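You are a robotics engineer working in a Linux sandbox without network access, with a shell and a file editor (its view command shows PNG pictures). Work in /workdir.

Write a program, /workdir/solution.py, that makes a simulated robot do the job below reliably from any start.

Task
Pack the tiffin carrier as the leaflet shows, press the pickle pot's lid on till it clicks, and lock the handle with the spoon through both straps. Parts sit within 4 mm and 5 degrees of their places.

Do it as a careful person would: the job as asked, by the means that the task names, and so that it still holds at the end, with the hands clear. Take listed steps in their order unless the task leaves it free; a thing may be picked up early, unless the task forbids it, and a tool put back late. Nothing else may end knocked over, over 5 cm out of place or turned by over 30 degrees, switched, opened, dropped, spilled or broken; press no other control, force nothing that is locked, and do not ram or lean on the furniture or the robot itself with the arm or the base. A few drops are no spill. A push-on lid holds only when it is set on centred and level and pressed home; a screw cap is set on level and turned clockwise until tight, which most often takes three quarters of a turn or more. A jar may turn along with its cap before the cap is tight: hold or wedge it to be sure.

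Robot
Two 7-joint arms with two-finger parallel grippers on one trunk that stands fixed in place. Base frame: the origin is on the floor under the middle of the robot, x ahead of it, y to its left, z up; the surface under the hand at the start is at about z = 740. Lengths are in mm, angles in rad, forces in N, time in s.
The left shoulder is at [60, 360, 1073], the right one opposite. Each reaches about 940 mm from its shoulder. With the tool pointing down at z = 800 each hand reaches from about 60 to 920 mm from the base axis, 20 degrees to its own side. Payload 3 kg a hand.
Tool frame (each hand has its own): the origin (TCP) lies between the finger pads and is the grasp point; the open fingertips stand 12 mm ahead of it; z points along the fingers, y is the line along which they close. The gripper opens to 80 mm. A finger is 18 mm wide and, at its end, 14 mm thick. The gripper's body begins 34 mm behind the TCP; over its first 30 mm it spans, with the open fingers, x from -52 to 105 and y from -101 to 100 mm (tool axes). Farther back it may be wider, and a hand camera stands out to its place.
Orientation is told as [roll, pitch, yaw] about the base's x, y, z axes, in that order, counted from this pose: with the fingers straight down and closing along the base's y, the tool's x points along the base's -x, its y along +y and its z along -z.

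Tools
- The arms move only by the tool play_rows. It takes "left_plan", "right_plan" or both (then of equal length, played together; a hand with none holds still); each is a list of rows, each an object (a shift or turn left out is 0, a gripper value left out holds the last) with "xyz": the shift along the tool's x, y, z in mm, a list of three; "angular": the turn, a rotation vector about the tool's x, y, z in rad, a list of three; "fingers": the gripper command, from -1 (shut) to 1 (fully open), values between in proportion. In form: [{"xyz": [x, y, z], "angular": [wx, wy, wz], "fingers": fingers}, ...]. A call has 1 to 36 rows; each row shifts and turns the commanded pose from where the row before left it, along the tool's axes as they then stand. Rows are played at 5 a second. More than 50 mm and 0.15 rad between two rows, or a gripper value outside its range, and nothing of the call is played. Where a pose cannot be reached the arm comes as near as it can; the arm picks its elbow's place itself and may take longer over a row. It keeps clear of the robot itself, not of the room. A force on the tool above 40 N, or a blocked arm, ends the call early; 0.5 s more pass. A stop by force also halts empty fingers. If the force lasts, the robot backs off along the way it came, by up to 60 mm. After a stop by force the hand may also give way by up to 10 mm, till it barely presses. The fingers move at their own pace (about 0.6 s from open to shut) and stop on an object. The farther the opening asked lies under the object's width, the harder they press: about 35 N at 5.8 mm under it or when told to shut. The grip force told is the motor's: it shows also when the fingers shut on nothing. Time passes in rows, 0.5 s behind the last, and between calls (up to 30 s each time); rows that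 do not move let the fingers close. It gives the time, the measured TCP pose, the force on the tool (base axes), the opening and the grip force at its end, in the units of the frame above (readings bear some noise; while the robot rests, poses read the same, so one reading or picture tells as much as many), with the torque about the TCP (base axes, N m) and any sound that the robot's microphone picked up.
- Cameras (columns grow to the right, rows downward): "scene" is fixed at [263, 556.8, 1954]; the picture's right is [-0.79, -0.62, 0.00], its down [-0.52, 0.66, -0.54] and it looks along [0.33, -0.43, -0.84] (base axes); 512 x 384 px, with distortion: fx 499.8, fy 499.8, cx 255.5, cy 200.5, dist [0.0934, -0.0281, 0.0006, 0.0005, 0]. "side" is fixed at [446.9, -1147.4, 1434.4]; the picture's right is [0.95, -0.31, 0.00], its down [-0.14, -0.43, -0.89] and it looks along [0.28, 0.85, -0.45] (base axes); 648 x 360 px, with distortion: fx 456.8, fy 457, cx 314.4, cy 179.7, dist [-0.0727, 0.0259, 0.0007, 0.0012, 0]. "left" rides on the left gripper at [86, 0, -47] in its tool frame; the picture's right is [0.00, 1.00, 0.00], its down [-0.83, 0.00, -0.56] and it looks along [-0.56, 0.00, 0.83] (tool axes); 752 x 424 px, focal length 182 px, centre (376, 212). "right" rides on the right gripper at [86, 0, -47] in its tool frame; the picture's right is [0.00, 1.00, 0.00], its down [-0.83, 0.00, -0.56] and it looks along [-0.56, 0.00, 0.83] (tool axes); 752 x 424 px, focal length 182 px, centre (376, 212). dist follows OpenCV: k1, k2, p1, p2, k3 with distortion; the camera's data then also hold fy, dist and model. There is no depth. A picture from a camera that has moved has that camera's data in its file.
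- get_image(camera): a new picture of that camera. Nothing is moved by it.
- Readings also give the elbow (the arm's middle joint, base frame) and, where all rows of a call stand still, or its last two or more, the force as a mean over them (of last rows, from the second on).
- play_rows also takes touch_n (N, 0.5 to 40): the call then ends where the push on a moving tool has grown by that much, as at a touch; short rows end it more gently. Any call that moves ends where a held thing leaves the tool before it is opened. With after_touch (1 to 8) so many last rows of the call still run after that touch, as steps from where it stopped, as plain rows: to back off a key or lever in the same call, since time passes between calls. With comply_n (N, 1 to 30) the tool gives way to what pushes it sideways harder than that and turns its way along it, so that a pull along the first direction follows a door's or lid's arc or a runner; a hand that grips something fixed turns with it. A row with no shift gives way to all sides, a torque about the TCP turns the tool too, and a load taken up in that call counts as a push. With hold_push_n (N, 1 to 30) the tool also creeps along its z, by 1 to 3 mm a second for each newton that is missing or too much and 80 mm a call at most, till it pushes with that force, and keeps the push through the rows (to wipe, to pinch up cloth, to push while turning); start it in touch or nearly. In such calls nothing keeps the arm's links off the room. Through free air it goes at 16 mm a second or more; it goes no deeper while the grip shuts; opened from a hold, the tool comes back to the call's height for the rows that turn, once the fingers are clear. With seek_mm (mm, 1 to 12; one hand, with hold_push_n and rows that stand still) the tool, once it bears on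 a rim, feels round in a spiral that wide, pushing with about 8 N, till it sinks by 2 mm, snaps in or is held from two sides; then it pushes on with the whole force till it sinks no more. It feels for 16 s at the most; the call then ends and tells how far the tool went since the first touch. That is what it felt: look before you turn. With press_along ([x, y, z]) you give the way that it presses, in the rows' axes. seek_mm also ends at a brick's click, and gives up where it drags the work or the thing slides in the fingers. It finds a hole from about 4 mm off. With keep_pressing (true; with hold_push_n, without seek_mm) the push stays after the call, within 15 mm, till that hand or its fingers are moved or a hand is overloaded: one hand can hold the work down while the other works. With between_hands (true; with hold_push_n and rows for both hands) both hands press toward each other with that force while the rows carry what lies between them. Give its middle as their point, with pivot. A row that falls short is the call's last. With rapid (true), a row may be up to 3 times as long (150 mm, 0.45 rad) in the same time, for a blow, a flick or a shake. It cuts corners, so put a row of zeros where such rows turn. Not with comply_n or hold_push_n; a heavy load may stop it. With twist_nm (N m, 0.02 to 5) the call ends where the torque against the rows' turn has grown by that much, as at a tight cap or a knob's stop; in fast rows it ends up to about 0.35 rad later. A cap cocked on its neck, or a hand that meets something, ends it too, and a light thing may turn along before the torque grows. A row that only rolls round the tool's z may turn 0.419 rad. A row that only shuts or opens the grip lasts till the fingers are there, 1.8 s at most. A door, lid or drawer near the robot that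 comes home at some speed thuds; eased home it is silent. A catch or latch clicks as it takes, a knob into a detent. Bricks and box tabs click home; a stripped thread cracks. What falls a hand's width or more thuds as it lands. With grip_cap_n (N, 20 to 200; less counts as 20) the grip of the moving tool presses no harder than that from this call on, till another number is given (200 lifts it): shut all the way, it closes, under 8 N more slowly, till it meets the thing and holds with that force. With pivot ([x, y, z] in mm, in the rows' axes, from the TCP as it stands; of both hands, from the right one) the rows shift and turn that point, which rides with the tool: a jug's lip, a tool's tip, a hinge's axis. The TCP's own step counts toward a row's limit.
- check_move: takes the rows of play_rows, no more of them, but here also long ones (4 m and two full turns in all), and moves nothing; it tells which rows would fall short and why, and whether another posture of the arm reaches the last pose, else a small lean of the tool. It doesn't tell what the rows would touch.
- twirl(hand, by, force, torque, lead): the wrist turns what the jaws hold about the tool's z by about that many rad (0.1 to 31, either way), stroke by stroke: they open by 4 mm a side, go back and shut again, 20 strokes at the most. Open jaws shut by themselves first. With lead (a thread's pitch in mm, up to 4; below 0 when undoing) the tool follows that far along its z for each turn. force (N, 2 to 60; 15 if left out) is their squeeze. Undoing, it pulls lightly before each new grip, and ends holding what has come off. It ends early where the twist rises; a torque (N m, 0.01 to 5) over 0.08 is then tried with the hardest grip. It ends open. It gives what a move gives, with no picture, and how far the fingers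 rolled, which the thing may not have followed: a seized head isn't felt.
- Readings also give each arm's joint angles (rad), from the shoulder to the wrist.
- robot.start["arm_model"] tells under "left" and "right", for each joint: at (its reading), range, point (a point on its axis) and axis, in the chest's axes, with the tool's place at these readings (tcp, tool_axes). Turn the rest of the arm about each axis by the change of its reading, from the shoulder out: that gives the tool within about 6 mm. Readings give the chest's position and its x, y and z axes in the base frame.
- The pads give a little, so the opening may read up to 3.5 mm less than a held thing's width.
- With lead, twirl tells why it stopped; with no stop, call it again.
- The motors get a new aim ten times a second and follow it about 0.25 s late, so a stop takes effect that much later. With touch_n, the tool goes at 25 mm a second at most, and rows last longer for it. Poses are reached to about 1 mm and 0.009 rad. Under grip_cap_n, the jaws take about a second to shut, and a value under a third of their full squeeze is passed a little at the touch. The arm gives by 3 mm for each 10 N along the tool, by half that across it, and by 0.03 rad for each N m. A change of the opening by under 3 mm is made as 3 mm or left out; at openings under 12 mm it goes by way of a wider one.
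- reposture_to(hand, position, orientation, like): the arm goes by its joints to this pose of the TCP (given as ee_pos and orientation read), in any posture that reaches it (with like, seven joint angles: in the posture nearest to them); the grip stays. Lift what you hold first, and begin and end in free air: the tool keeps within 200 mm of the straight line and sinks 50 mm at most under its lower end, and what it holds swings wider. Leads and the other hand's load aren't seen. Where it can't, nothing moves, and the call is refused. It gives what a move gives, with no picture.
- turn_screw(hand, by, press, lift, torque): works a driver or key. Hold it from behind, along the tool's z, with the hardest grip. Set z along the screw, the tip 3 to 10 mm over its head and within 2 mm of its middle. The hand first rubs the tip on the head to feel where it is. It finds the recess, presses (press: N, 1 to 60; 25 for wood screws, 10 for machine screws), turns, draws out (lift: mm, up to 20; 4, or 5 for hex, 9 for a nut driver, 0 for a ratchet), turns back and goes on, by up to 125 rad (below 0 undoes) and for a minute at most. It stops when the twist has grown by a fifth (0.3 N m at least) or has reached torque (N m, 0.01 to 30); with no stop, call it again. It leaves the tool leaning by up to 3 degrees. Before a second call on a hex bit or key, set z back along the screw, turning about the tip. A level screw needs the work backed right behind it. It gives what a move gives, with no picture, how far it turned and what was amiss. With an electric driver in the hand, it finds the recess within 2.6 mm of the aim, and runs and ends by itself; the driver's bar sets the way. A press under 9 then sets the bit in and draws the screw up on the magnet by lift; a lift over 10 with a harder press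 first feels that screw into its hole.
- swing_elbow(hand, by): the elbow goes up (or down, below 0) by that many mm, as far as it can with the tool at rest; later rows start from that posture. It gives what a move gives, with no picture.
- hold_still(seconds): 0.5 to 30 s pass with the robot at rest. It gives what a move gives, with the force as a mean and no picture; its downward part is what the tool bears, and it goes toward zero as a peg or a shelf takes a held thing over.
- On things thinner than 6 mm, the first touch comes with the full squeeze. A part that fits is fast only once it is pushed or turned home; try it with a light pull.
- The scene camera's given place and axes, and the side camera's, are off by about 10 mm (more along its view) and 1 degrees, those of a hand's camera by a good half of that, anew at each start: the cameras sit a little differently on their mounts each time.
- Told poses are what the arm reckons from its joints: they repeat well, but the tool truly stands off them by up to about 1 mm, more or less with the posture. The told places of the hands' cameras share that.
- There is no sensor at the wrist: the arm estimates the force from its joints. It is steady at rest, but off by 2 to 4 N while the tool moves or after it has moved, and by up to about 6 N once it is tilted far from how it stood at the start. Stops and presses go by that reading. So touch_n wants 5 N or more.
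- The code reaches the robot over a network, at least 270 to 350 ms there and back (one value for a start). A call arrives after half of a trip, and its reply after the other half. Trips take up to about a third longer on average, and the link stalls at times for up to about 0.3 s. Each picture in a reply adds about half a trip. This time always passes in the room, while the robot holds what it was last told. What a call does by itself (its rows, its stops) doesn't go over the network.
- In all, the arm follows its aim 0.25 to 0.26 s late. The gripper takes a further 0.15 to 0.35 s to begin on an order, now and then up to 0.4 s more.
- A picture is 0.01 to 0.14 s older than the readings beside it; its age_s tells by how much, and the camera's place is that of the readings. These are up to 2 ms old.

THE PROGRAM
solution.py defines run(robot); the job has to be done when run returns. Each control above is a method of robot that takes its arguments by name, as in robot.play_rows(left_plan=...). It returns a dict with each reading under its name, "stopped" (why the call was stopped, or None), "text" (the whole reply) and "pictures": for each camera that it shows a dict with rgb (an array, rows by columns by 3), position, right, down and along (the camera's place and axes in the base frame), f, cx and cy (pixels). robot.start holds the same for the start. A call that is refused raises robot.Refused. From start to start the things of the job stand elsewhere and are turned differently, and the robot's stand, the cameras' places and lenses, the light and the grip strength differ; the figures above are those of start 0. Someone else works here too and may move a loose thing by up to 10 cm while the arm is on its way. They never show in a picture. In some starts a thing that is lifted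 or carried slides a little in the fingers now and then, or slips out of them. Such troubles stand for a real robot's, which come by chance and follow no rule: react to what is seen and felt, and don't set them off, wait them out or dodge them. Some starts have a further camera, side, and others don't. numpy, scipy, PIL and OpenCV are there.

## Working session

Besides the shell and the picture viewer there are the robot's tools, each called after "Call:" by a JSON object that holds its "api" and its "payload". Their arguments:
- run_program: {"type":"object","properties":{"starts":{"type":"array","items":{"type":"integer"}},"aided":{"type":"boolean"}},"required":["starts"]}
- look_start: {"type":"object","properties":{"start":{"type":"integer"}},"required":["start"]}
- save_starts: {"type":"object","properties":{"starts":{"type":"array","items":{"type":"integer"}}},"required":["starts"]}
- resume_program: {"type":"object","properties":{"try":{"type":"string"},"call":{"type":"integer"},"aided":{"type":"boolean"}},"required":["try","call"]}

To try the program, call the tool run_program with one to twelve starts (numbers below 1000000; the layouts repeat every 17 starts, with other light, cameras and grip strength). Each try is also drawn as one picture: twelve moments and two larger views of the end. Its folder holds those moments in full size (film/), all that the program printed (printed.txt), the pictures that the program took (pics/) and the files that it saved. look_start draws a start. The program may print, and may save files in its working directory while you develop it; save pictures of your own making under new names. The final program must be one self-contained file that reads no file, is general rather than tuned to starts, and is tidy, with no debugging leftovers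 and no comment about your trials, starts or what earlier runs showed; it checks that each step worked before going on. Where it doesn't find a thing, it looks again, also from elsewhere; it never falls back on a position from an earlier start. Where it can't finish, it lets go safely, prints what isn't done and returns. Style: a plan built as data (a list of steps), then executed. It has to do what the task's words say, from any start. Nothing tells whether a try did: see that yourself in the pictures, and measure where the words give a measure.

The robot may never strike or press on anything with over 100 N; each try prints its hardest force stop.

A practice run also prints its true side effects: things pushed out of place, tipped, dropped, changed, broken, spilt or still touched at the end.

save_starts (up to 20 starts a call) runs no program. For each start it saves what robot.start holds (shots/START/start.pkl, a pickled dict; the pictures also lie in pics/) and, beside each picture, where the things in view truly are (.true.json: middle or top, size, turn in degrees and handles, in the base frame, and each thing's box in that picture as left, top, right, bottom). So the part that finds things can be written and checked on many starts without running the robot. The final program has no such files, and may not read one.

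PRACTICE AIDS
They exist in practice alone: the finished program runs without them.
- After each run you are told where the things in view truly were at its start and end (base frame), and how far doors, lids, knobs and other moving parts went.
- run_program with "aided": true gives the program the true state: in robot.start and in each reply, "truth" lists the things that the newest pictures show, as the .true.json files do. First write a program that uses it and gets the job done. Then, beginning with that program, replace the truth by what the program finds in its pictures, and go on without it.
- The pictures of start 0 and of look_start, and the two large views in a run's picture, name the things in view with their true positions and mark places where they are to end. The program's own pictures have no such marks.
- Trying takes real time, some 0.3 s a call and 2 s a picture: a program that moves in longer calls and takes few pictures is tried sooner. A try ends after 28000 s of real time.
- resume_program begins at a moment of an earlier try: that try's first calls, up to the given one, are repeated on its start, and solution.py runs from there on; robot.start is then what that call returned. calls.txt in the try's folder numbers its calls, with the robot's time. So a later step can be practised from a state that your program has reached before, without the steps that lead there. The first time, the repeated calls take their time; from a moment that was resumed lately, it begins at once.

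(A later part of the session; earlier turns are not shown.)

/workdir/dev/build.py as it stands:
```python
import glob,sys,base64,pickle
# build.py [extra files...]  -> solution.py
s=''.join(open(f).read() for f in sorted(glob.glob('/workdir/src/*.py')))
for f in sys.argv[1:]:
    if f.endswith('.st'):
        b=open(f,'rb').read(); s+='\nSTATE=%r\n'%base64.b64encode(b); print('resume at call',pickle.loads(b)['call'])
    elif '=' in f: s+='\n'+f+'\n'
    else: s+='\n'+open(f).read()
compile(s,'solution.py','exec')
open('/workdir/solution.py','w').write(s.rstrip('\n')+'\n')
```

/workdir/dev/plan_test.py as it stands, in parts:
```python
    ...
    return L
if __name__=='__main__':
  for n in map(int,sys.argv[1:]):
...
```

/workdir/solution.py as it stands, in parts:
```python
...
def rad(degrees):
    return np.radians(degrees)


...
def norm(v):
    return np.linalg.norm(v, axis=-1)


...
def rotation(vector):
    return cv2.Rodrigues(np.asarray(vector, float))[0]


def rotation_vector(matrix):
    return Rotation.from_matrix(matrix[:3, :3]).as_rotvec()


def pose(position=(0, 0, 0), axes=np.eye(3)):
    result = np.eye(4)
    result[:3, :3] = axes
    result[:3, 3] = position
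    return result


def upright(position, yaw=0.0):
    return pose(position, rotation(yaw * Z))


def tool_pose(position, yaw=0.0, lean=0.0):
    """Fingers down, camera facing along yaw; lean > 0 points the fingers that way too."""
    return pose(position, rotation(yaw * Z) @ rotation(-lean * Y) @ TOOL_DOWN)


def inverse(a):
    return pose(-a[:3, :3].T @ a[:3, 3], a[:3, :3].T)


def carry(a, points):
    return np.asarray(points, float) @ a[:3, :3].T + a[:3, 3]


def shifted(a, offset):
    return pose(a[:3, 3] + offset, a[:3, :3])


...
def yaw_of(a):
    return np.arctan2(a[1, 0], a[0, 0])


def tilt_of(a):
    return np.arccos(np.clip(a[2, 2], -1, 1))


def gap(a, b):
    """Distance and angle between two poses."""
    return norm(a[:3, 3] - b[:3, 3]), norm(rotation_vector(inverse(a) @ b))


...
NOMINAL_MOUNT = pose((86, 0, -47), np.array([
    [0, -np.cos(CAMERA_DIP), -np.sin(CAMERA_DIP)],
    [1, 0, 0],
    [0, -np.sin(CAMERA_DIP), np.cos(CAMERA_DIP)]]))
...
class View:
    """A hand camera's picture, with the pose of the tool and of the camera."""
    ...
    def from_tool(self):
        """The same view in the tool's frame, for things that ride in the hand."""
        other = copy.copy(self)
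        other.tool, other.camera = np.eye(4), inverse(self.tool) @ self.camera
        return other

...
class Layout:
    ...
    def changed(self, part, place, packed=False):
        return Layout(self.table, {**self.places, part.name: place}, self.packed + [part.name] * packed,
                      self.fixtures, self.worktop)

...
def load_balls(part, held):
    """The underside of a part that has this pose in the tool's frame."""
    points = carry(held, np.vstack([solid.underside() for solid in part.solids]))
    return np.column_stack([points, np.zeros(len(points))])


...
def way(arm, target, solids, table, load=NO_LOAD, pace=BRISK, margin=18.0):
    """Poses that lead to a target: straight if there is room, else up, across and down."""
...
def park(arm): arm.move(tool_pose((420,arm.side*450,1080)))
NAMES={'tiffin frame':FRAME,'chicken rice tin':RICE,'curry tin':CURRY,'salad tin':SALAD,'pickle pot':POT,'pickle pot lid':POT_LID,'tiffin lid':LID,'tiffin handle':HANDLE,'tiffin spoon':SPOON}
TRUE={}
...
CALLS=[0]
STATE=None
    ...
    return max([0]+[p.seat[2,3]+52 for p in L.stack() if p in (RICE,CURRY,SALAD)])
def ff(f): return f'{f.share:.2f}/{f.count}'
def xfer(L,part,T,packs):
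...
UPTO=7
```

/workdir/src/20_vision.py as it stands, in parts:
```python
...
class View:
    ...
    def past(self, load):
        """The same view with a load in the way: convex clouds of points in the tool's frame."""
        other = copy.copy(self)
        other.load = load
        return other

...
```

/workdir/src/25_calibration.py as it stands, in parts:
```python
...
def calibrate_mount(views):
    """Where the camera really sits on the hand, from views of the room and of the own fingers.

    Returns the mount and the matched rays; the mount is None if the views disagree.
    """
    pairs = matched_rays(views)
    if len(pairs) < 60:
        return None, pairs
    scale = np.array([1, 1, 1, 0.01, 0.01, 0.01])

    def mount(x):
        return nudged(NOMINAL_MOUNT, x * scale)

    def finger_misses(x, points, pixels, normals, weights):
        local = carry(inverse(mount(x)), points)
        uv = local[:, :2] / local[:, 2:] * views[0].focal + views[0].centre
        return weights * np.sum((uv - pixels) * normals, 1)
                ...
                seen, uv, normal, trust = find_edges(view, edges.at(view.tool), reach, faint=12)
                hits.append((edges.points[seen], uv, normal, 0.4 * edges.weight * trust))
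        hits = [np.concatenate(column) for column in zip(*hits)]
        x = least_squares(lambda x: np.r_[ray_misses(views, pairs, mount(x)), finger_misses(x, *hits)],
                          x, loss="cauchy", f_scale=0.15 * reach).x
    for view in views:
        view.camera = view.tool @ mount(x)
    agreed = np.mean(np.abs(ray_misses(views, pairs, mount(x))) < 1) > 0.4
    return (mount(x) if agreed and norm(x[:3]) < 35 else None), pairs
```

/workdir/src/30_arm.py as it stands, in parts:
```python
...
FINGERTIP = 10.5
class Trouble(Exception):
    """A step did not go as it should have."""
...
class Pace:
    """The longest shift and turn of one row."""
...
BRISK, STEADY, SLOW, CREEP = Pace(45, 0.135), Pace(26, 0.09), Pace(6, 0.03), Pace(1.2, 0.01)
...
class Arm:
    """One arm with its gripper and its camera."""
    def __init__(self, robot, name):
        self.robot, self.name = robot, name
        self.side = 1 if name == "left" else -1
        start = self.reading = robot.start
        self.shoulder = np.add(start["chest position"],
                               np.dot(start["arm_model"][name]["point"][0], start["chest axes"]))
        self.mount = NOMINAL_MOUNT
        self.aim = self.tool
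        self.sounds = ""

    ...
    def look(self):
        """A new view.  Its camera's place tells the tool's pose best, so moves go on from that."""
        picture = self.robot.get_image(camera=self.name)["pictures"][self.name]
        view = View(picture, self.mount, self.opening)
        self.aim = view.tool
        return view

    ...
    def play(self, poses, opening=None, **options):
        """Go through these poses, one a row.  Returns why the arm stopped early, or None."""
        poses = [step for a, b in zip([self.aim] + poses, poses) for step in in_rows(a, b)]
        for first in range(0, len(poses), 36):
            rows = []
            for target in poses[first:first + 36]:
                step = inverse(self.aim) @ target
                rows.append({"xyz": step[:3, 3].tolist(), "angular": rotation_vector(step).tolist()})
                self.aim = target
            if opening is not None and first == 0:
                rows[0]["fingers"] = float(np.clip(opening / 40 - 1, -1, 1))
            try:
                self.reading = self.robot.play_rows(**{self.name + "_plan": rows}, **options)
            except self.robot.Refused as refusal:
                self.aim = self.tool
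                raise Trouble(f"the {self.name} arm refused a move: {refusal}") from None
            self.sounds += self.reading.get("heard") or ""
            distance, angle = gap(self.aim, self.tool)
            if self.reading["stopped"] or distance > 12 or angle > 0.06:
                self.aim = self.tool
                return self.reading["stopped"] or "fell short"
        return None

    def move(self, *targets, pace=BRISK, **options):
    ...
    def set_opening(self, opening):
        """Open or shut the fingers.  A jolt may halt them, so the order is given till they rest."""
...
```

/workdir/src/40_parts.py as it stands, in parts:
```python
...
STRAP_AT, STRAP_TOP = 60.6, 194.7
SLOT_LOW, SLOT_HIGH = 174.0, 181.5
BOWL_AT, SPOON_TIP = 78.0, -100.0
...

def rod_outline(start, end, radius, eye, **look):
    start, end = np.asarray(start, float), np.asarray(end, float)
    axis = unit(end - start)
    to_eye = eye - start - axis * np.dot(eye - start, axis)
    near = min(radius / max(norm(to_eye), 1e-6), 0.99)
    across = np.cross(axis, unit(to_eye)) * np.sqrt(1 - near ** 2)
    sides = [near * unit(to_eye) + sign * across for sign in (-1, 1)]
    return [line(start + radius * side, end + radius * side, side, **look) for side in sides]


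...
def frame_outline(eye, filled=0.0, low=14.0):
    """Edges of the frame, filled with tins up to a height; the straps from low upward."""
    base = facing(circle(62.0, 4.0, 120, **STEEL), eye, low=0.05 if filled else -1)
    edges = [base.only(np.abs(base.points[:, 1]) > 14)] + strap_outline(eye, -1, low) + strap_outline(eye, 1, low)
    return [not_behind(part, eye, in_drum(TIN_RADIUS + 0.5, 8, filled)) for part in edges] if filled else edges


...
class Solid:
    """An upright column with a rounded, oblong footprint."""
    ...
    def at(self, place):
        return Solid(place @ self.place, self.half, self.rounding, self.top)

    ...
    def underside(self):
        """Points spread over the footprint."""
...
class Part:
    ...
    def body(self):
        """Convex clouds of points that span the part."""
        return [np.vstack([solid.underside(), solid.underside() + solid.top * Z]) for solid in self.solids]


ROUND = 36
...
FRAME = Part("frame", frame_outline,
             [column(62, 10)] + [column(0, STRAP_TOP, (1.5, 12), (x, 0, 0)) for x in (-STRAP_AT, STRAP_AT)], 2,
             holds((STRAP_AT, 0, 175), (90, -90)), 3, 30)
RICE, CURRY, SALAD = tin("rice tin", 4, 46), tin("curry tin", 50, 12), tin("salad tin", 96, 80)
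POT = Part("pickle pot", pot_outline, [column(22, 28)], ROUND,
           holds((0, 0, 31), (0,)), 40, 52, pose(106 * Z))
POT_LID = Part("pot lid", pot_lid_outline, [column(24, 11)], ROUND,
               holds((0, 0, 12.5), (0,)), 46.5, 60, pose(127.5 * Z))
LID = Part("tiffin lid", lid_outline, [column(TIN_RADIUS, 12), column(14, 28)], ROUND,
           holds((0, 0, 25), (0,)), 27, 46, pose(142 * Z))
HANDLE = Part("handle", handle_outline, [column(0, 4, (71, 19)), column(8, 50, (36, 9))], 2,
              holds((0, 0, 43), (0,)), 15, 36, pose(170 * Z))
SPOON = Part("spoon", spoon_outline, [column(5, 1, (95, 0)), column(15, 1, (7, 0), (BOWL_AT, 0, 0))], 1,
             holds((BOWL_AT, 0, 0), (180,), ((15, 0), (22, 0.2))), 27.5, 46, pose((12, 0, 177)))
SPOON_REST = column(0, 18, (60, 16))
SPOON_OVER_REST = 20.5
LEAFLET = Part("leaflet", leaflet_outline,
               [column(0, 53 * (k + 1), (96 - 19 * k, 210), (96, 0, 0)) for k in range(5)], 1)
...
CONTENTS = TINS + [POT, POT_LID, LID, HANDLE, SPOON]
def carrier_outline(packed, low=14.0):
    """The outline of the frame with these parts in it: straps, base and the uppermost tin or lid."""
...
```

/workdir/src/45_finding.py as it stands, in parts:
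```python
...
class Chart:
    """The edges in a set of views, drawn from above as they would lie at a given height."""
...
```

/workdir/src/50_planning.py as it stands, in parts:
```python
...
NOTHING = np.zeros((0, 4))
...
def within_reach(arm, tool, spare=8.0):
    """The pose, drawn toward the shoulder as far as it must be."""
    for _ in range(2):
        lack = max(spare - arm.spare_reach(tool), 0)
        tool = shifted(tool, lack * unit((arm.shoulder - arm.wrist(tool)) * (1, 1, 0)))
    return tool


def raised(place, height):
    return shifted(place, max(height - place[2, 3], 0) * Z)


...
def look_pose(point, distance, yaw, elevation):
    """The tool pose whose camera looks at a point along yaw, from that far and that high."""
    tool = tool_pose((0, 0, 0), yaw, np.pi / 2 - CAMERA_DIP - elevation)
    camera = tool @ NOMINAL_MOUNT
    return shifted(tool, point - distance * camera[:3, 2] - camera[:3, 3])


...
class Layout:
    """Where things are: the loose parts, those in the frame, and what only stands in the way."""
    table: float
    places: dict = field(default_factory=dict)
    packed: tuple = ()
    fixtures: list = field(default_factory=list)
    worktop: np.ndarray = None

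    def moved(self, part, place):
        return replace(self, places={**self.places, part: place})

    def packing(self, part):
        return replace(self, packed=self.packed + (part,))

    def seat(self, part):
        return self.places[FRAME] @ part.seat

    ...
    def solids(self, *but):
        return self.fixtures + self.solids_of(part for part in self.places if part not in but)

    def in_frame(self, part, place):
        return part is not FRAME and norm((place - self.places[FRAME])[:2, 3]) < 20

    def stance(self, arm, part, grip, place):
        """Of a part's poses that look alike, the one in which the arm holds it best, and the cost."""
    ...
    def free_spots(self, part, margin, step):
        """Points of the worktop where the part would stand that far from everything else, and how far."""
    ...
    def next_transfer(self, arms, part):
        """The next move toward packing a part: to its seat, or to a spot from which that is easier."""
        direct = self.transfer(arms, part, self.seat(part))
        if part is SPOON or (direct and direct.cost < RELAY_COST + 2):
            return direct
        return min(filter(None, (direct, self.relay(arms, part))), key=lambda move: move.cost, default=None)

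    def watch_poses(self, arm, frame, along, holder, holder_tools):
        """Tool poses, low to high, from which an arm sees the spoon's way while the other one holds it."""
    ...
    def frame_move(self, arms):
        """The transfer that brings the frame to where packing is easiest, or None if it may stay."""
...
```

```bash
cd /workdir && python3 - <<'E'
s=open('src/30_arm.py').read()
s=s.replace('''        picture = self.robot.get_image(camera=self.name)["pictures"][self.name]
        view = View(picture, self.mount, self.opening)
''','''        reply = self.robot.get_image(camera=self.name)
        self.sounds += reply.get("heard") or ""
        view = View(reply["pictures"][self.name], self.mount, self.opening)
''')
s=s.replace('''        self.mount = NOMINAL_MOUNT
        self.aim''','''        self.home = tool_pose((420, self.side * 450, 1080))
        self.mount = NOMINAL_MOUNT
        self.aim''')
open('src/30_arm.py','w').write(s)
s=open('src/45_finding.py').read()
s=s.rstrip('\n')+'''


def confirms(view, outline, place):
    """Whether a view shows this outline at this pose."""
    return fit_pose(outline, [view], place, (1, 1, 1, 0, 0, 0), (2, 1.5)).share > 0.45


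def held_pose(part, view, before):
    """The fit of a held part in the tool's frame.  It may have slid along the pads or turned between them."""
    def fit(guess):
        return fit_pose(part.outline, [view.from_tool()], guess,
                        (1.5, 1.5, 1.5, 0.03, 0.03, 0 if part.turns == ROUND else 0.03), (3, 1.5, 1.5))

    still = fit(before)
    if still.share > 0.8:
        return still
    slides = [fit(pose(shift, rotation(rad(turn) * Y)) @ before)
              for turn in (-21, -14, -7, 0, 7, 14, 21) for shift in (0 * Z, 5 * Z, 4 * X, -4 * X)]
    best = max(slides, key=lambda slide: slide.count)
    return best if best.count > 1.25 * still.count + 5 else still


def displacement(part, one, other):
    """By how much a part's farthest point lies apart in two poses."""
    points = np.vstack(part.body())
    return norm(carry(one, points) - carry(other, points)).max()


'''
open('src/45_finding.py','w').write(s)
E
cat > src/60_packer.py <<'E'
# ---------------------------------------------------------------- the work

TABLE = 740.0
WORK_AREA = (450, -750), (1150, 750)
OVERHEAD = 250.0
# x, y, z, yaw and lean of the left tool for the first views; the right one mirrors them.
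SURVEY = [(600, 200, 1080, 0, 0), (700, 250, 1020, -60, 0), (650, 100, 1030, 0, -20),
          (640, 230, 1020, 60, 0), (560, 300, 1020, 0, 20), (690, 200, 1030, -90, -20)]
ATTEMPTS = 7


class Packer:
    """The robot at work: what it knows of the table, what it holds and what it can do."""

    def __init__(self, robot):
        self.arms = [Arm(robot, "left"), Arm(robot, "right")]
        self.layout = Layout(TABLE)
        self.load = None        # the transfer under way
        self.astray = []        # parts that are not where the layout has them

    # Moving.

    def go(self, arm, target):
        """Move an arm through the room."""
        if self.load:
            part, held = self.load.part, inverse(self.load.grip)
            poses = way(arm, target, self.layout, [part], load_balls(part, held) if arm is self.load.arm else NOTHING)
        else:
            poses = way(arm, target, self.layout)
        self.expect_free(arm.play(poses))

    @staticmethod
    def expect_free(stopped):
        if stopped:
            raise Trouble(f"a move ended early ({stopped})")

    def park(self, arm):
        if gap(arm.aim, arm.home)[0] > 20:
            self.go(arm, arm.home)

    def other(self, arm):
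        return self.arms[arm is self.arms[0]]

    def rise(self, arm, height):
        """Straight up, till the TCP is this high over the table."""
        self.expect_free(arm.move(within_reach(arm, raised(arm.aim, self.layout.table + height), 2), pace=STEADY))

    # Finding things.

    def calibrate(self, arm):
        """Views of the table, from which the arm also learns how its camera sits."""
        self.park(self.other(arm))
        views = []
        for shift in (0, 50):
            for x, y, z, yaw, lean in SURVEY:
                self.go(arm, tool_pose((x - shift, arm.side * (y + shift), z), arm.side * rad(yaw), rad(lean)))
                views.append(arm.look())
            mount = calibrate_mount(views)
            if mount is not None:
                arm.mount = mount
                return views
        raise Trouble(f"the views of the {arm.name} camera disagree")

    def views_of(self, x, y):
        """Views of a point of the table from three sides."""
        point = np.array([x, y, self.layout.table])
        arm = min(self.arms, key=lambda arm: norm(arm.shoulder - point))
        self.park(self.other(arm))
        away, views = point - arm.shoulder, []
        for turn, elevation in ((0, 70), (-50, 55), (50, 55)):
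            tool = look_pose(point, 330, np.arctan2(away[1], away[0]) + rad(turn), rad(elevation))
            self.go(arm, within_reach(arm, raised(tool, self.layout.table + OVERHEAD), 20))
            views.append(arm.look())
        return views

    def outline(self, part):
        return carrier_outline(self.layout.packed) if part is FRAME else part.outline

    def spot(self, part, chart):
        """Whether the chart shows the part.  If so, its place is noted."""
        height = self.layout.table + SPOON_OVER_REST * (part is SPOON)
        fit = detect(part, self.outline(part), chart, height)
        if fit:
            self.layout = self.layout.moved(part, upright((*fit.place[:2, 3], height), yaw_of(fit.place)))
        return bool(fit)

    def search(self, part):
        """Look for a part round where it was last, then from other places all over the table."""
        if part in self.layout.places:
            last = self.layout.places[part][:2, 3]
            if self.spot(part, Chart(self.views_of(*last), last - 230, last + 230)):
                return
        for x in (720, 860):
            views = [view for y in (450, 150, -150, -450) for view in self.views_of(x, y)]
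            if self.spot(part, Chart(views, *WORK_AREA)):
                return
        raise Trouble(f"the {part.name} is not to be seen")

    def lost(self, part, why):
        if part not in self.astray:
            self.astray.append(part)
        return Trouble(f"the {part.name} {why}")

    # Taking and carrying.

    def take(self, move):
        """Close in on a part, looking again at each height, and lift it a little."""
        arm, part, place, views = move.arm, move.part, move.source, []
        play = (6, 6, 2, *[0.04 * self.layout.in_frame(part, place)] * 2, 0 if part.turns == ROUND else 0.08)
        self.park(self.other(arm))
        arm.play([arm.aim], part.gape)
        for height in (110, 45, 0):
            tool = shifted(place @ move.grip, height * Z)
            if not views:
                self.go(arm, within_reach(arm, tool))
            elif arm.move(tool, pace=STEADY if height else SLOW, **{} if height else {"touch_n": 8}):
                if gap(arm.tool, tool)[0] > 4:
                    raise self.lost(part, "could not be reached")
            views.append(arm.look())
            fit = fit_pose(part.outline, views, place, play)
            if displacement(part, fit.place, place) > 12 or not confirms(views[-1], part.outline, fit.place):
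                raise self.lost(part, "is not where it was")
            place = pose((*fit.place[:2, 3], place[2, 3]), fit.place[:3, :3])
        self.layout = self.layout.moved(part, place)
        arm.set_opening(0)
        self.load = replace(move, source=place)
        self.expect_held()
        self.expect_free(arm.move(shifted(arm.aim, 14 * Z), pace=SLOW))
        self.measure_grip()

    def holding(self):
        arm, width = self.load.arm, self.load.part.width
        return 0.5 * width < arm.opening < width + 4 and arm.squeeze > 8

    def expect_held(self):
        if not self.holding():
            raise Trouble(f"the {self.load.part.name} is not in the fingers")

    def measure_grip(self, noise=0.0):
        """Look how the load lies in the fingers.

        Returns the view and whether the load has moved by more than the noise; only then is its grip changed.
        """
        load = self.load
        self.expect_held()
        view, held, slid = load.arm.look(), inverse(load.grip), False
        if load.part is not SPOON:
            fit = held_pose(load.part, view, held)
            if fit.share < 0.3:
                raise Trouble(f"the {load.part.name} hangs askew in the fingers")
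            slid = displacement(load.part, fit.place, held) > noise
            if slid:
                held, load.grip = fit.place, inverse(fit.place)
        return view.past([carry(held, cloud) for cloud in load.part.body()]), slid

    def bring(self, place, pace=SLOW):
        """Move the load straight to a pose.  Returns whether it met something on the way."""
        stopped = self.load.arm.move(place @ self.load.grip, pace=pace, touch_n=6.5)
        self.expect_held()
        return bool(stopped)

    def let_go(self, target):
        """Lower the load till it stands, open the fingers and withdraw them.  Returns where it is seen to be."""
        arm, part = self.load.arm, self.load.part
        self.bring(shifted(target, -7 * Z), CREEP)
        arm.set_opening(part.gape)
        self.load = None
        self.layout = self.layout.moved(part, target)
        views = [arm.look()]
        self.rise(arm, arm.aim[2, 3] - self.layout.table + 45)
        views.append(arm.look())
        fit = fit_pose(part.outline, views, target, (3, 3, 4, 0.08, 0.08, 0 if part.turns == ROUND else 0.08))
        if fit.share < 0.45:
            raise self.lost(part, "is not where it was set down")
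        return fit.place

    def set_on_table(self, target):
        arm, part = self.load.arm, self.load.part
        self.go(arm, shifted(target, 14 * Z) @ self.load.grip)
        self.measure_grip()
        self.bring(shifted(target, 7 * Z))
        place = self.let_go(target)
        self.layout = self.layout.moved(part, upright((*place[:2, 3], target[2, 3]), yaw_of(place)))

    # Setting parts in.

    def gauge(self, views, target):
        """The load's seat as these views show it, from the frame or from the part that takes it."""
        layout, part = self.layout, self.load.part
        base = {POT: SALAD, POT_LID: POT}.get(part, FRAME)
        guess = layout.place(base)
        guess = shifted(guess, (target - layout.seat(part))[:3, 3])
        fit = fit_pose(self.outline(base), views, guess, (4, 4, 2, 0, 0, 0.04 * (base is FRAME)))
        if fit.share < 0.4 or norm((fit.place - guess)[:3, 3]) > 10:
            raise self.lost(FRAME, "is not where it was")
        change = pose((*fit.place[:2, 3], guess[2, 3]), fit.place[:3, :3]) @ inverse(guess)
        if base is FRAME:
            self.layout = layout.moved(FRAME, change @ guess)
        return change @ target

    def set_in(self, target):
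        """Bring the load over the frame, line it up and lower it into its seat."""
        arm, part = self.load.arm, self.load.part
        clear = self.layout.table + STRAP_TOP + 6 - target[2, 3]
        over = shifted(target, (clear + 6) * Z) @ self.load.grip
        centre = carry(inverse(self.load.grip), (0, 0, 0))[1]
        side = np.sign(centre if abs(centre) > 20 else np.dot(over[:3, 1], (arm.aim - over)[:3, 3]))
        self.go(arm, within_reach(arm, over @ pose(70 * side * Y)))
        views = [self.measure_grip()[0]]
        target = self.gauge(views, target)
        self.expect_free(arm.move(shifted(target, (clear + 6) * Z) @ self.load.grip, pace=STEADY))
        heights = [clear - depth for depth in (0, 0, 14, 30, 48, 66, 106, 146) if clear - depth > 15] + [9]
        for _ in range(3):
            for height in heights:
                met = self.bring(shifted(target, height * Z))
                view, slid = self.measure_grip(3.0)
                if met or slid:
                    break
                views.append(view)
                target = self.gauge(views[:1] + views[1:][-2:], target)
            else:
                return self.check_seat(part, target, self.let_go(target))
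            self.rise(arm, (shifted(target, (clear + 6) * Z) @ self.load.grip)[2, 3] - self.layout.table)
            views = [self.measure_grip()[0]]
            target = self.gauge(views, target)
        raise Trouble(f"the {part.name} does not go in")

    def check_seat(self, part, target, place):
        off = inverse(target) @ place
        if norm(off[:2, 3]) > 3 or abs(off[2, 3]) > 3 or tilt_of(off) > rad(3.5):
            self.layout = self.layout.moved(part, place)
            raise Trouble(f"the {part.name} is not seated")
        self.layout = self.layout.packing(part)

    # Threading the spoon.

    def watch(self, watcher, poses, frame):
        """Measure spoon and straps from the side.  Returns the frame's pose and the last view."""
        holder, views = self.load.arm, []
        if gap(watcher.aim, poses[-1])[0] < gap(watcher.aim, poses[0])[0]:
            poses = poses[::-1]
        for tool in poses:
            self.go(watcher, tool)
            views.append(watcher.look())
        straps = fit_pose(top_outline, views, frame, (4, 4, 3, 0, 0, 0.04))
        if straps.share < 0.3:
            raise self.lost(FRAME, "is not where it was")
        tool = holder.look().tool
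        spoon = fit_pose(SPOON.outline, views, tool @ inverse(self.load.grip), (3, 3, 3, 0.02, 0.06, 0.04))
        if spoon.share < 0.4:
            raise Trouble("the spoon hangs askew in the fingers")
        self.load.grip = inverse(spoon.place) @ tool
        return straps.place, views[-1]

    def thread(self, watcher, frame, view):
        """Push the spoon through both slots, as long as the straps stand still.  Returns whether it is through."""
        holder = self.load.arm

        def straps(view):
            return fit_pose(top_outline, [view], frame, (5, 0, 0, 0, 0, 0)).place

        at_rest = straps(view)
        for tip in (65, 56, 46, 20, -20, -55, -64, -74, -88):
            stopped = holder.move(spoon_pose(frame, tip) @ self.load.grip, pace=Pace(3, 0.01), touch_n=6.5)
            self.expect_held()
            holder.look()
            if stopped or gap(at_rest, straps(watcher.look()))[0] > 2:
                holder.move(spoon_pose(frame, 80) @ self.load.grip, pace=SLOW)
                return False
        return True

    # The steps of the plan.

    def survey(self):
        views = [view for arm in self.arms for view in self.calibrate(arm)]
        chart = Chart(views, *WORK_AREA)
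        self.spot(LEAFLET, chart)
        for part in [FRAME] + CONTENTS:
            if not self.spot(part, chart):
                self.search(part)
        spoon = self.layout.places[SPOON]
        self.layout.fixtures = [SPOON_REST.at(shifted(spoon, -SPOON_OVER_REST * Z))]
        footprints = np.vstack([solid.underside() for solid in self.layout.solids(LEAFLET)])
        self.layout.worktop = cv2.convexHull(footprints[:, :2].astype(np.float32))[:, 0]

    def place_frame(self):
        move = self.layout.frame_move(self.arms)
        if move:
            self.take(move)
            self.set_on_table(move.target)

    def pack(self, part):
        for _ in range(3):
            move = self.layout.next_transfer(self.arms, part)
            if not move:
                break
            self.take(move)
            if self.layout.in_frame(part, move.target):
                return self.set_in(move.target)
            self.set_on_table(move.target)
        raise Trouble(f"no arm can bring the {part.name} to its place")

    def press(self, part):
        """Press with both fingertips, harder and harder, till the lid clicks."""
        if part not in self.layout.packed:
            self.pack(part)
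        if self.clicked():
            return
        options = []
        for arm, hold in itertools.product(self.arms, part.holds):
            grip = pose((0, 0, part.solids[0].top + FINGERTIP), hold.grip[:3, :3])
            place, cost = self.layout.stance(arm, part, grip, self.layout.seat(part))
            options.append((cost + 3 * hold.cost + gap(arm.aim, place @ grip)[0] / 100, arm, grip, place))
        _, arm, grip, place = min(options, key=lambda option: option[0])
        self.park(self.other(arm))
        views = []
        for height in (70, 25):
            self.go(arm, shifted(place @ grip, height * Z))
            arm.set_opening(14)
            views.append(arm.look())
            fit = fit_pose(part.outline, views, place, (4, 4, 2, 0, 0, 0))
            if not confirms(views[-1], part.outline, fit.place):
                raise self.lost(FRAME, "is not where it was")
        tool = pose((*fit.place[:2, 3], place[2, 3]), place[:3, :3]) @ grip
        arm.move(shifted(tool, 7 * Z), pace=SLOW, touch_n=6.5)
        arm.move(shifted(tool, -6 * Z), pace=CREEP, touch_n=6.5)
        for force in (10, 15, 20, 25, 30, 30):
            if not self.clicked():
                arm.play([arm.aim] * 6, hold_push_n=force, press_along=(-Z @ tool[:3, :3]).tolist())
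        arm.look()
        self.rise(arm, tool[2, 3] - self.layout.table + 45)
        if not self.clicked():
            self.layout = self.layout.moved(part, fit.place).unpacking(part)
            raise Trouble(f"the {part.name} does not click")

    def clicked(self):
        return any(sound in arm.sounds for arm in self.arms for sound in ("snap", "click"))

    def lock(self, part):
        """One hand threads the spoon through the straps while the other one's camera watches."""
        move = self.layout.next_transfer(self.arms, part)
        if not move:
            raise Trouble("no arm can bring the spoon to the straps")
        holder, watcher = move.arm, self.other(move.arm)
        frame = move.target @ inverse(part.seat)
        self.take(move)
        self.go(holder, spoon_pose(frame, 120) @ self.load.grip)
        frame = self.gauge([self.measure_grip()[0]], move.target) @ inverse(part.seat)
        self.bring(spoon_pose(frame, 80))
        tools = np.array([spoon_pose(frame, tip) @ self.load.grip for tip in (80, -88)])
        poses = self.layout.watch_poses(watcher, frame, STRAP_AT, holder, tools)
        if len(poses) < 2:
            raise Trouble("the other hand has no room to watch the spoon")
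        watcher.play([watcher.aim], 80)
        for _ in range(6):
            frame, view = self.watch(watcher, poses, frame)
            if displacement(part, holder.aim @ inverse(self.load.grip), spoon_pose(frame, 80)) > 1.5:
                self.bring(spoon_pose(frame, 80))
            elif self.thread(watcher, frame, view):
                break
        else:
            raise Trouble("the spoon does not go through the straps")
        holder.set_opening(part.gape)
        self.load = None
        self.layout = self.layout.packing(part)
        self.rise(holder, OVERHEAD)
        fit = fit_pose(part.outline, [watcher.look()], frame @ part.seat, (3, 1, 2, 0, 0.02, 0.01))
        if fit.share < 0.3 or gap(fit.place, frame @ part.seat)[0] > 4:
            self.layout = self.layout.unpacking(part)
            raise self.lost(part, "is not in the straps")

    def withdraw(self):
        for arm in self.arms:
            self.park(arm)

    # After a trouble.

    def put_back(self):
        """Set the load down where it came from, or on the nearest free spot."""
        load = self.load
        places = [] if self.layout.in_frame(load.part, load.source) else [load.source]
        spots = self.layout.free_spots(load.part, 20, 30)[0]
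        places += [upright(spot) for spot in spots[np.argsort(norm(spots - load.arm.aim[:3, 3]))]]
        for place in places:
            place, cost = self.layout.stance(load.arm, load.part, load.grip, place)
            if np.isfinite(cost):
                return self.set_on_table(place)
        raise Trouble(f"there is no room for the {load.part.name}")

    def recover(self):
        """Empty the hands, lift them clear and look for what has gone astray."""
        if self.load:
            arm, part = self.load.arm, self.load.part
            arm.play([arm.aim])
            if self.holding():
                self.park(self.other(arm))
                self.put_back()
            else:
                below = arm.aim @ inverse(self.load.grip)
                self.layout = self.layout.moved(part, upright((*below[:2, 3], self.layout.table), yaw_of(below)))
                self.load = None
                self.astray.append(part)
                arm.set_opening(part.gape)
        for arm in self.arms:
            self.rise(arm, OVERHEAD)
        while self.astray:
            self.search(self.astray[0])
            self.astray.pop(0)

    def carry_out(self, step):
        """Try a step till it has worked.  Returns whether it has."""
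        for attempt in range(ATTEMPTS):
            try:
                if attempt:
                    self.recover()
                step.action(self, *step.parts)
                return True
            except Trouble as trouble:
                print(f"Trying to {step.words}: {trouble}.")
        return False

    def give_up(self):
        """Let go of any load as safely as may be and take the hands away."""
        self.astray = []
        for action in (self.recover, self.withdraw):
            try:
                action()
            except Trouble as trouble:
                print(f"While leaving the work: {trouble}.")


E
cat > src/70_plan.py <<'E'
# ---------------------------------------------------------------- the plan

@dataclass
class Step:
    words: str
    action: callable
    parts: tuple = ()


PLAN = [
    Step("find the parts", Packer.survey),
    Step("stand the frame where both hands reach it", Packer.place_frame),
    Step("set the rice tin in the frame", Packer.pack, (RICE,)),
    Step("set the curry tin on the rice tin", Packer.pack, (CURRY,)),
    Step("set the salad tin on the curry tin", Packer.pack, (SALAD,)),
    Step("set the pickle pot in the salad tin", Packer.pack, (POT,)),
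    Step("lay the pot's lid on the pot", Packer.pack, (POT_LID,)),
    Step("press the pot's lid on till it clicks", Packer.press, (POT_LID,)),
    Step("lay the tiffin lid on the salad tin", Packer.pack, (LID,)),
    Step("slip the handle over both straps", Packer.pack, (HANDLE,)),
    Step("lock the handle with the spoon", Packer.lock, (SPOON,)),
    Step("take the hands away", Packer.withdraw),
]


def run(robot):
    packer = Packer(robot)
    for number, step in enumerate(PLAN):
        if not packer.carry_out(step):
            packer.give_up()
            print("Not done: " + "; ".join(left.words for left in PLAN[number:]) + ".")
            return
    print("The tiffin carrier is packed and locked.")
E
python3 - <<'E'
s=open('/workdir/src/50_planning.py').read()
s=s.replace('''    def seat(self, part):''','''    def unpacking(self, part):
        return replace(self, packed=tuple(other for other in self.packed if other is not part))

    def seat(self, part):''')
open('/workdir/src/50_planning.py','w').write(s)
s=open('/workdir/src/40_parts.py').read()
s=s.rstrip('\n')+'''


def top_outline(eye):
    """The straps' heads over the packed tins."""
    return frame_outline(eye, 150, 150)


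def spoon_pose(frame, tip):
    """The spoon in line with the slots, its tip at this x of the frame."""
    return frame @ pose((tip - SPOON_TIP, 0, (SLOT_LOW + SLOT_HIGH) / 2 + 0.5))


'''
open('/workdir/src/40_parts.py','w').write(s)
s=open('/workdir/src/25_calibration.py').read()
s=s.replace('''    Returns the mount and the matched rays; the mount is None if the views disagree.''','''    Returns None if the views disagree.''').replace("        return None, pairs\n","        return None\n").replace("    return (mount(x) if agreed and norm(x[:3]) < 35 else None), pairs","    return mount(x) if agreed and norm(x[:3]) < 35 else None")
open('/workdir/src/25_calibration.py','w').write(s)
E
cat > dev/trace.py <<'E'
# ---- development tracing (never part of the final file)
import pickle, sys, time, base64
np.set_printoptions(precision=2,suppress=True,linewidth=200)
LOG=open('log.txt','w'); CALLS=[0]; TRUE={}; NOW=[0]; PK=[None]; META={}; STATE=None; UPTO=99
NAMES={'tiffin frame':FRAME,'chicken rice tin':RICE,'curry tin':CURRY,'salad tin':SALAD,'pickle pot':POT,'pickle pot lid':POT_LID,'tiffin lid':LID,'tiffin handle':HANDLE,'tiffin spoon':SPOON,'leaflet':LEAFLET}
BYNAME={p.name:p for p in NAMES.values()}
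def log(*a): print(f'[{CALLS[0]} {NOW[0]:.0f}s]',*a,file=LOG,flush=True)
def sp(P): return f"{P[:3,3].round(1)} y{np.degrees(yaw_of(P)):.1f} t{np.degrees(tilt_of(P)):.1f}"
def sd(A,B):
    d=inverse(A)@B; return f"{d[:3,3].round(1)} {np.degrees(rotation_vector(d)).round(1)}"
def tr(part):
    t=TRUE.get([n for n,p in NAMES.items() if p is part][0])
    return f"TRUE {[int(x) for x in t['centre']]} z{t['foot_top_z'][0]:.0f} y{t['yaw']:.0f} t{t['tilt']}" if t else ''
def take_truth(r):
    t=r.get('truth')
    if isinstance(t,dict): t=t.get('things',[])
    for k in t or []:
        o=TRUE.get(k['name']); pk=PK[0]
        if o and (norm(np.subtract(o['centre'],k['centre']))>2.5 or abs(o['tilt']-k['tilt'])>1) and not (pk and pk.load and pk.load.part is NAMES.get(k['name'])):
            log('   MOVED',k['name'],o['centre'],k['centre'],'yaw',o['yaw'],k['yaw'],'tilt',k['tilt'])
        TRUE[k['name']]=k
def spy(robot):
    def note(r):
        CALLS[0]+=1; NOW[0]=r.get('time_s',NOW[0]); take_truth(r)
        if r.get('heard'): log('   HEARD',r['heard'])
        if r.get('stopped'): log('   STOP',r['stopped'][:90],r['left_wrist_force'],r['right_wrist_force'])
        return r
    class R:
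        start=robot.start; Refused=robot.Refused
        def get_image(s,**k): return note(robot.get_image(**k))
        def play_rows(s,**k): return note(robot.play_rows(**k))
    take_truth(robot.start); return R()
_look=Arm.look
def look(self):
    v=_look(self); v.call=CALLS[0]; pk=PK[0]
    META[v.call]=dict(arm=self.name,mount=self.mount,opening=v.opening,load=(pk.load.part.name,pk.load.grip,pk.load.arm.name) if pk.load else None,
                      places={p.name:P for p,P in pk.layout.places.items()},packed=[p.name for p in pk.layout.packed],truth=dict(TRUE))
    return v
Arm.look=look
_fit=fit_pose; FITS=[]
def fit_pose(outline,views,guess,play,*a):
    f=_fit(outline,views,guess,play,*a); fr=sys._getframe(1); who=fr.f_code.co_name
    if who not in('fit','detect'):
        part=fr.f_locals.get('base') or fr.f_locals.get('part')
        if who=='confirms': 
            if f.share<.7: log('     confirms',f'{f.share:.2f}/{f.count}')
        else: log('  ',who,getattr(outline,'__name__','').replace('_outline',''),'d',sd(guess,f.place),f'{f.share:.2f}/{f.count}',sp(f.place),tr(part) if isinstance(part,Part) else '')
        FITS.append((CALLS[0],who,[v.call for v in views],guess,f.place,play))
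    return f
_held=held_pose
def held_pose(part,view,before):
    f=_held(part,view,before); pk=PK[0]
    log('   held',sd(before,f.place),f'{f.share:.2f}/{f.count} disp{displacement(part,f.place,before):.1f} o{view.opening} at',sp(view.tool@before),tr(part)); return f
_detect=detect
def detect(part,outline,chart,height,*a):
    f=_detect(part,outline,chart,height,*a); log(' detect',part.name,f and f'{sp(f.place)} {f.share:.2f}/{f.count}',tr(part)); return f
_take=Packer.take
def take(self,m):
    log('TAKE',m.part.name,m.arm.name,'lean',-np.degrees(np.arcsin(m.grip[2,0])).round(),f'cost {m.cost:.1f} to',sp(m.target)); return _take(self,m)
Packer.take=take
def _tinit(self,*a): Exception.__init__(self,*a); log('TROUBLE',*a)
Trouble.__init__=_tinit
def checkpoint(pk,n):
    L=pk.layout
    st=dict(call=CALLS[0],step=n,arms=[{k:v for k,v in a.__dict__.items() if k not in('robot','reading')} for a in pk.arms],TRUE=TRUE,
            L=dict(table=L.table,places={p.name:P for p,P in L.places.items()},packed=[p.name for p in L.packed],fixtures=[f.__dict__ for f in L.fixtures],worktop=L.worktop))
    pickle.dump(st,open(f'state_{n}.st','wb'))
def run(robot):
    robot=spy(robot); first=0
    if STATE:
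        st=pickle.loads(base64.b64decode(STATE)); pk=Packer.__new__(Packer); pk.arms=[]; pk.load=None; pk.astray=[]
        for d in st['arms']:
            a=Arm.__new__(Arm); a.__dict__.update(d); a.robot=robot; a.reading=robot.start; pk.arms.append(a)
        d=st['L']; pk.layout=Layout(d['table'],{BYNAME[n]:P for n,P in d['places'].items()},tuple(BYNAME[n] for n in d['packed']),[Solid(**f) for f in d['fixtures']],d['worktop'])
        CALLS[0]=st['call']; TRUE.update(st['TRUE']); first=st['step']
    else: pk=Packer(robot)
    PK[0]=pk
    try:
        for n,step in list(enumerate(PLAN))[first:UPTO]:
            log('=====',n,step.words); t=time.process_time()
            if not pk.carry_out(step):
                pk.give_up(); print('Not done:',step.words); log('GAVE UP'); return
            for a in pk.arms[:1]: a.play([a.aim])
            checkpoint(pk,n+1)
        log('DONE'); print('done')
    finally:
        pickle.dump(dict(META=META,FITS=FITS,mounts={a.name:a.mount for a in pk.arms}),open('meta.pk','wb'))
E
python3 dev/build.py dev/trace.py && wc solution.py
```

```text
 1894  9948 84932 solution.py
```

Call:
{"api": "run_program", "payload": {"starts": [0], "aided": true}}

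```text
start 0: the program ran to its end; ended at 880 s after 510 calls; force stops 1, the hardest at 40 N; side effects: none; picture: runs/015_start0/film.png
truly, at the start (base frame, mm): tiffin frame middle [831.0, -1.0, 837.0], turned -177.0 degrees; chicken rice tin middle [651.0, 153.0, 766.0], turned -88.0 degrees; curry tin middle [831.0, -208.0, 766.0], turned 103.0 degrees; salad tin middle [846.0, 207.0, 766.0], turned 78.0 degrees; pickle pot middle [746.0, 353.0, 754.0], turned 118.0 degrees; tiffin lid middle [661.0, -288.0, 754.0], turned -31.0 degrees; tiffin handle middle [830.0, -376.0, 765.0], turned 74.0 degrees; tiffin spoon middle [653.0, -28.0, 759.0], turned -75.0 degrees; pickle pot lid middle [656.0, 379.0, 746.0], turned -33.0 degrees; spoon rest middle [653.0, -28.0, 749.0], turned -75.0 degrees
truly, at the end (base frame, mm): tiffin frame middle [734.0, 41.0, 837.0], turned -109.0 degrees; chicken rice tin middle [735.0, 41.0, 770.0], turned -87.0 degrees; curry tin middle [735.0, 41.0, 816.0], turned 124.0 degrees; salad tin middle [735.0, 41.0, 862.0], turned 40.0 degrees; pickle pot middle [734.0, 42.0, 860.0], turned 55.0 degrees; tiffin lid middle [734.0, 42.0, 896.0], turned 10.0 degrees; tiffin handle middle [830.0, -376.0, 765.0], turned 74.0 degrees; tiffin spoon middle [653.0, -28.0, 759.0], turned -75.0 degrees; pickle pot lid middle [734.0, 42.0, 872.0], turned -102.0 degrees
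Trying to stand the frame where both hands reach it: the frame is not where it was.
Trying to lay the tiffin lid on the salad tin: the frame is not where it was.
Trying to lay the tiffin lid on the salad tin: the tiffin lid is not where it was set down.
Trying to lay the tiffin lid on the salad tin: the tiffin lid is not to be seen.
Trying to lay the tiffin lid on the salad tin: the tiffin lid is not to be seen.
Trying to lay the tiffin lid on the salad tin: a move ended early (fell short).
Trying to lay the tiffin lid on the salad tin: a move ended early (fell short).
Trying to lay the tiffin lid on the salad tin: a move ended early (fell short).
Not done: lay the tiffin lid on the salad tin
```

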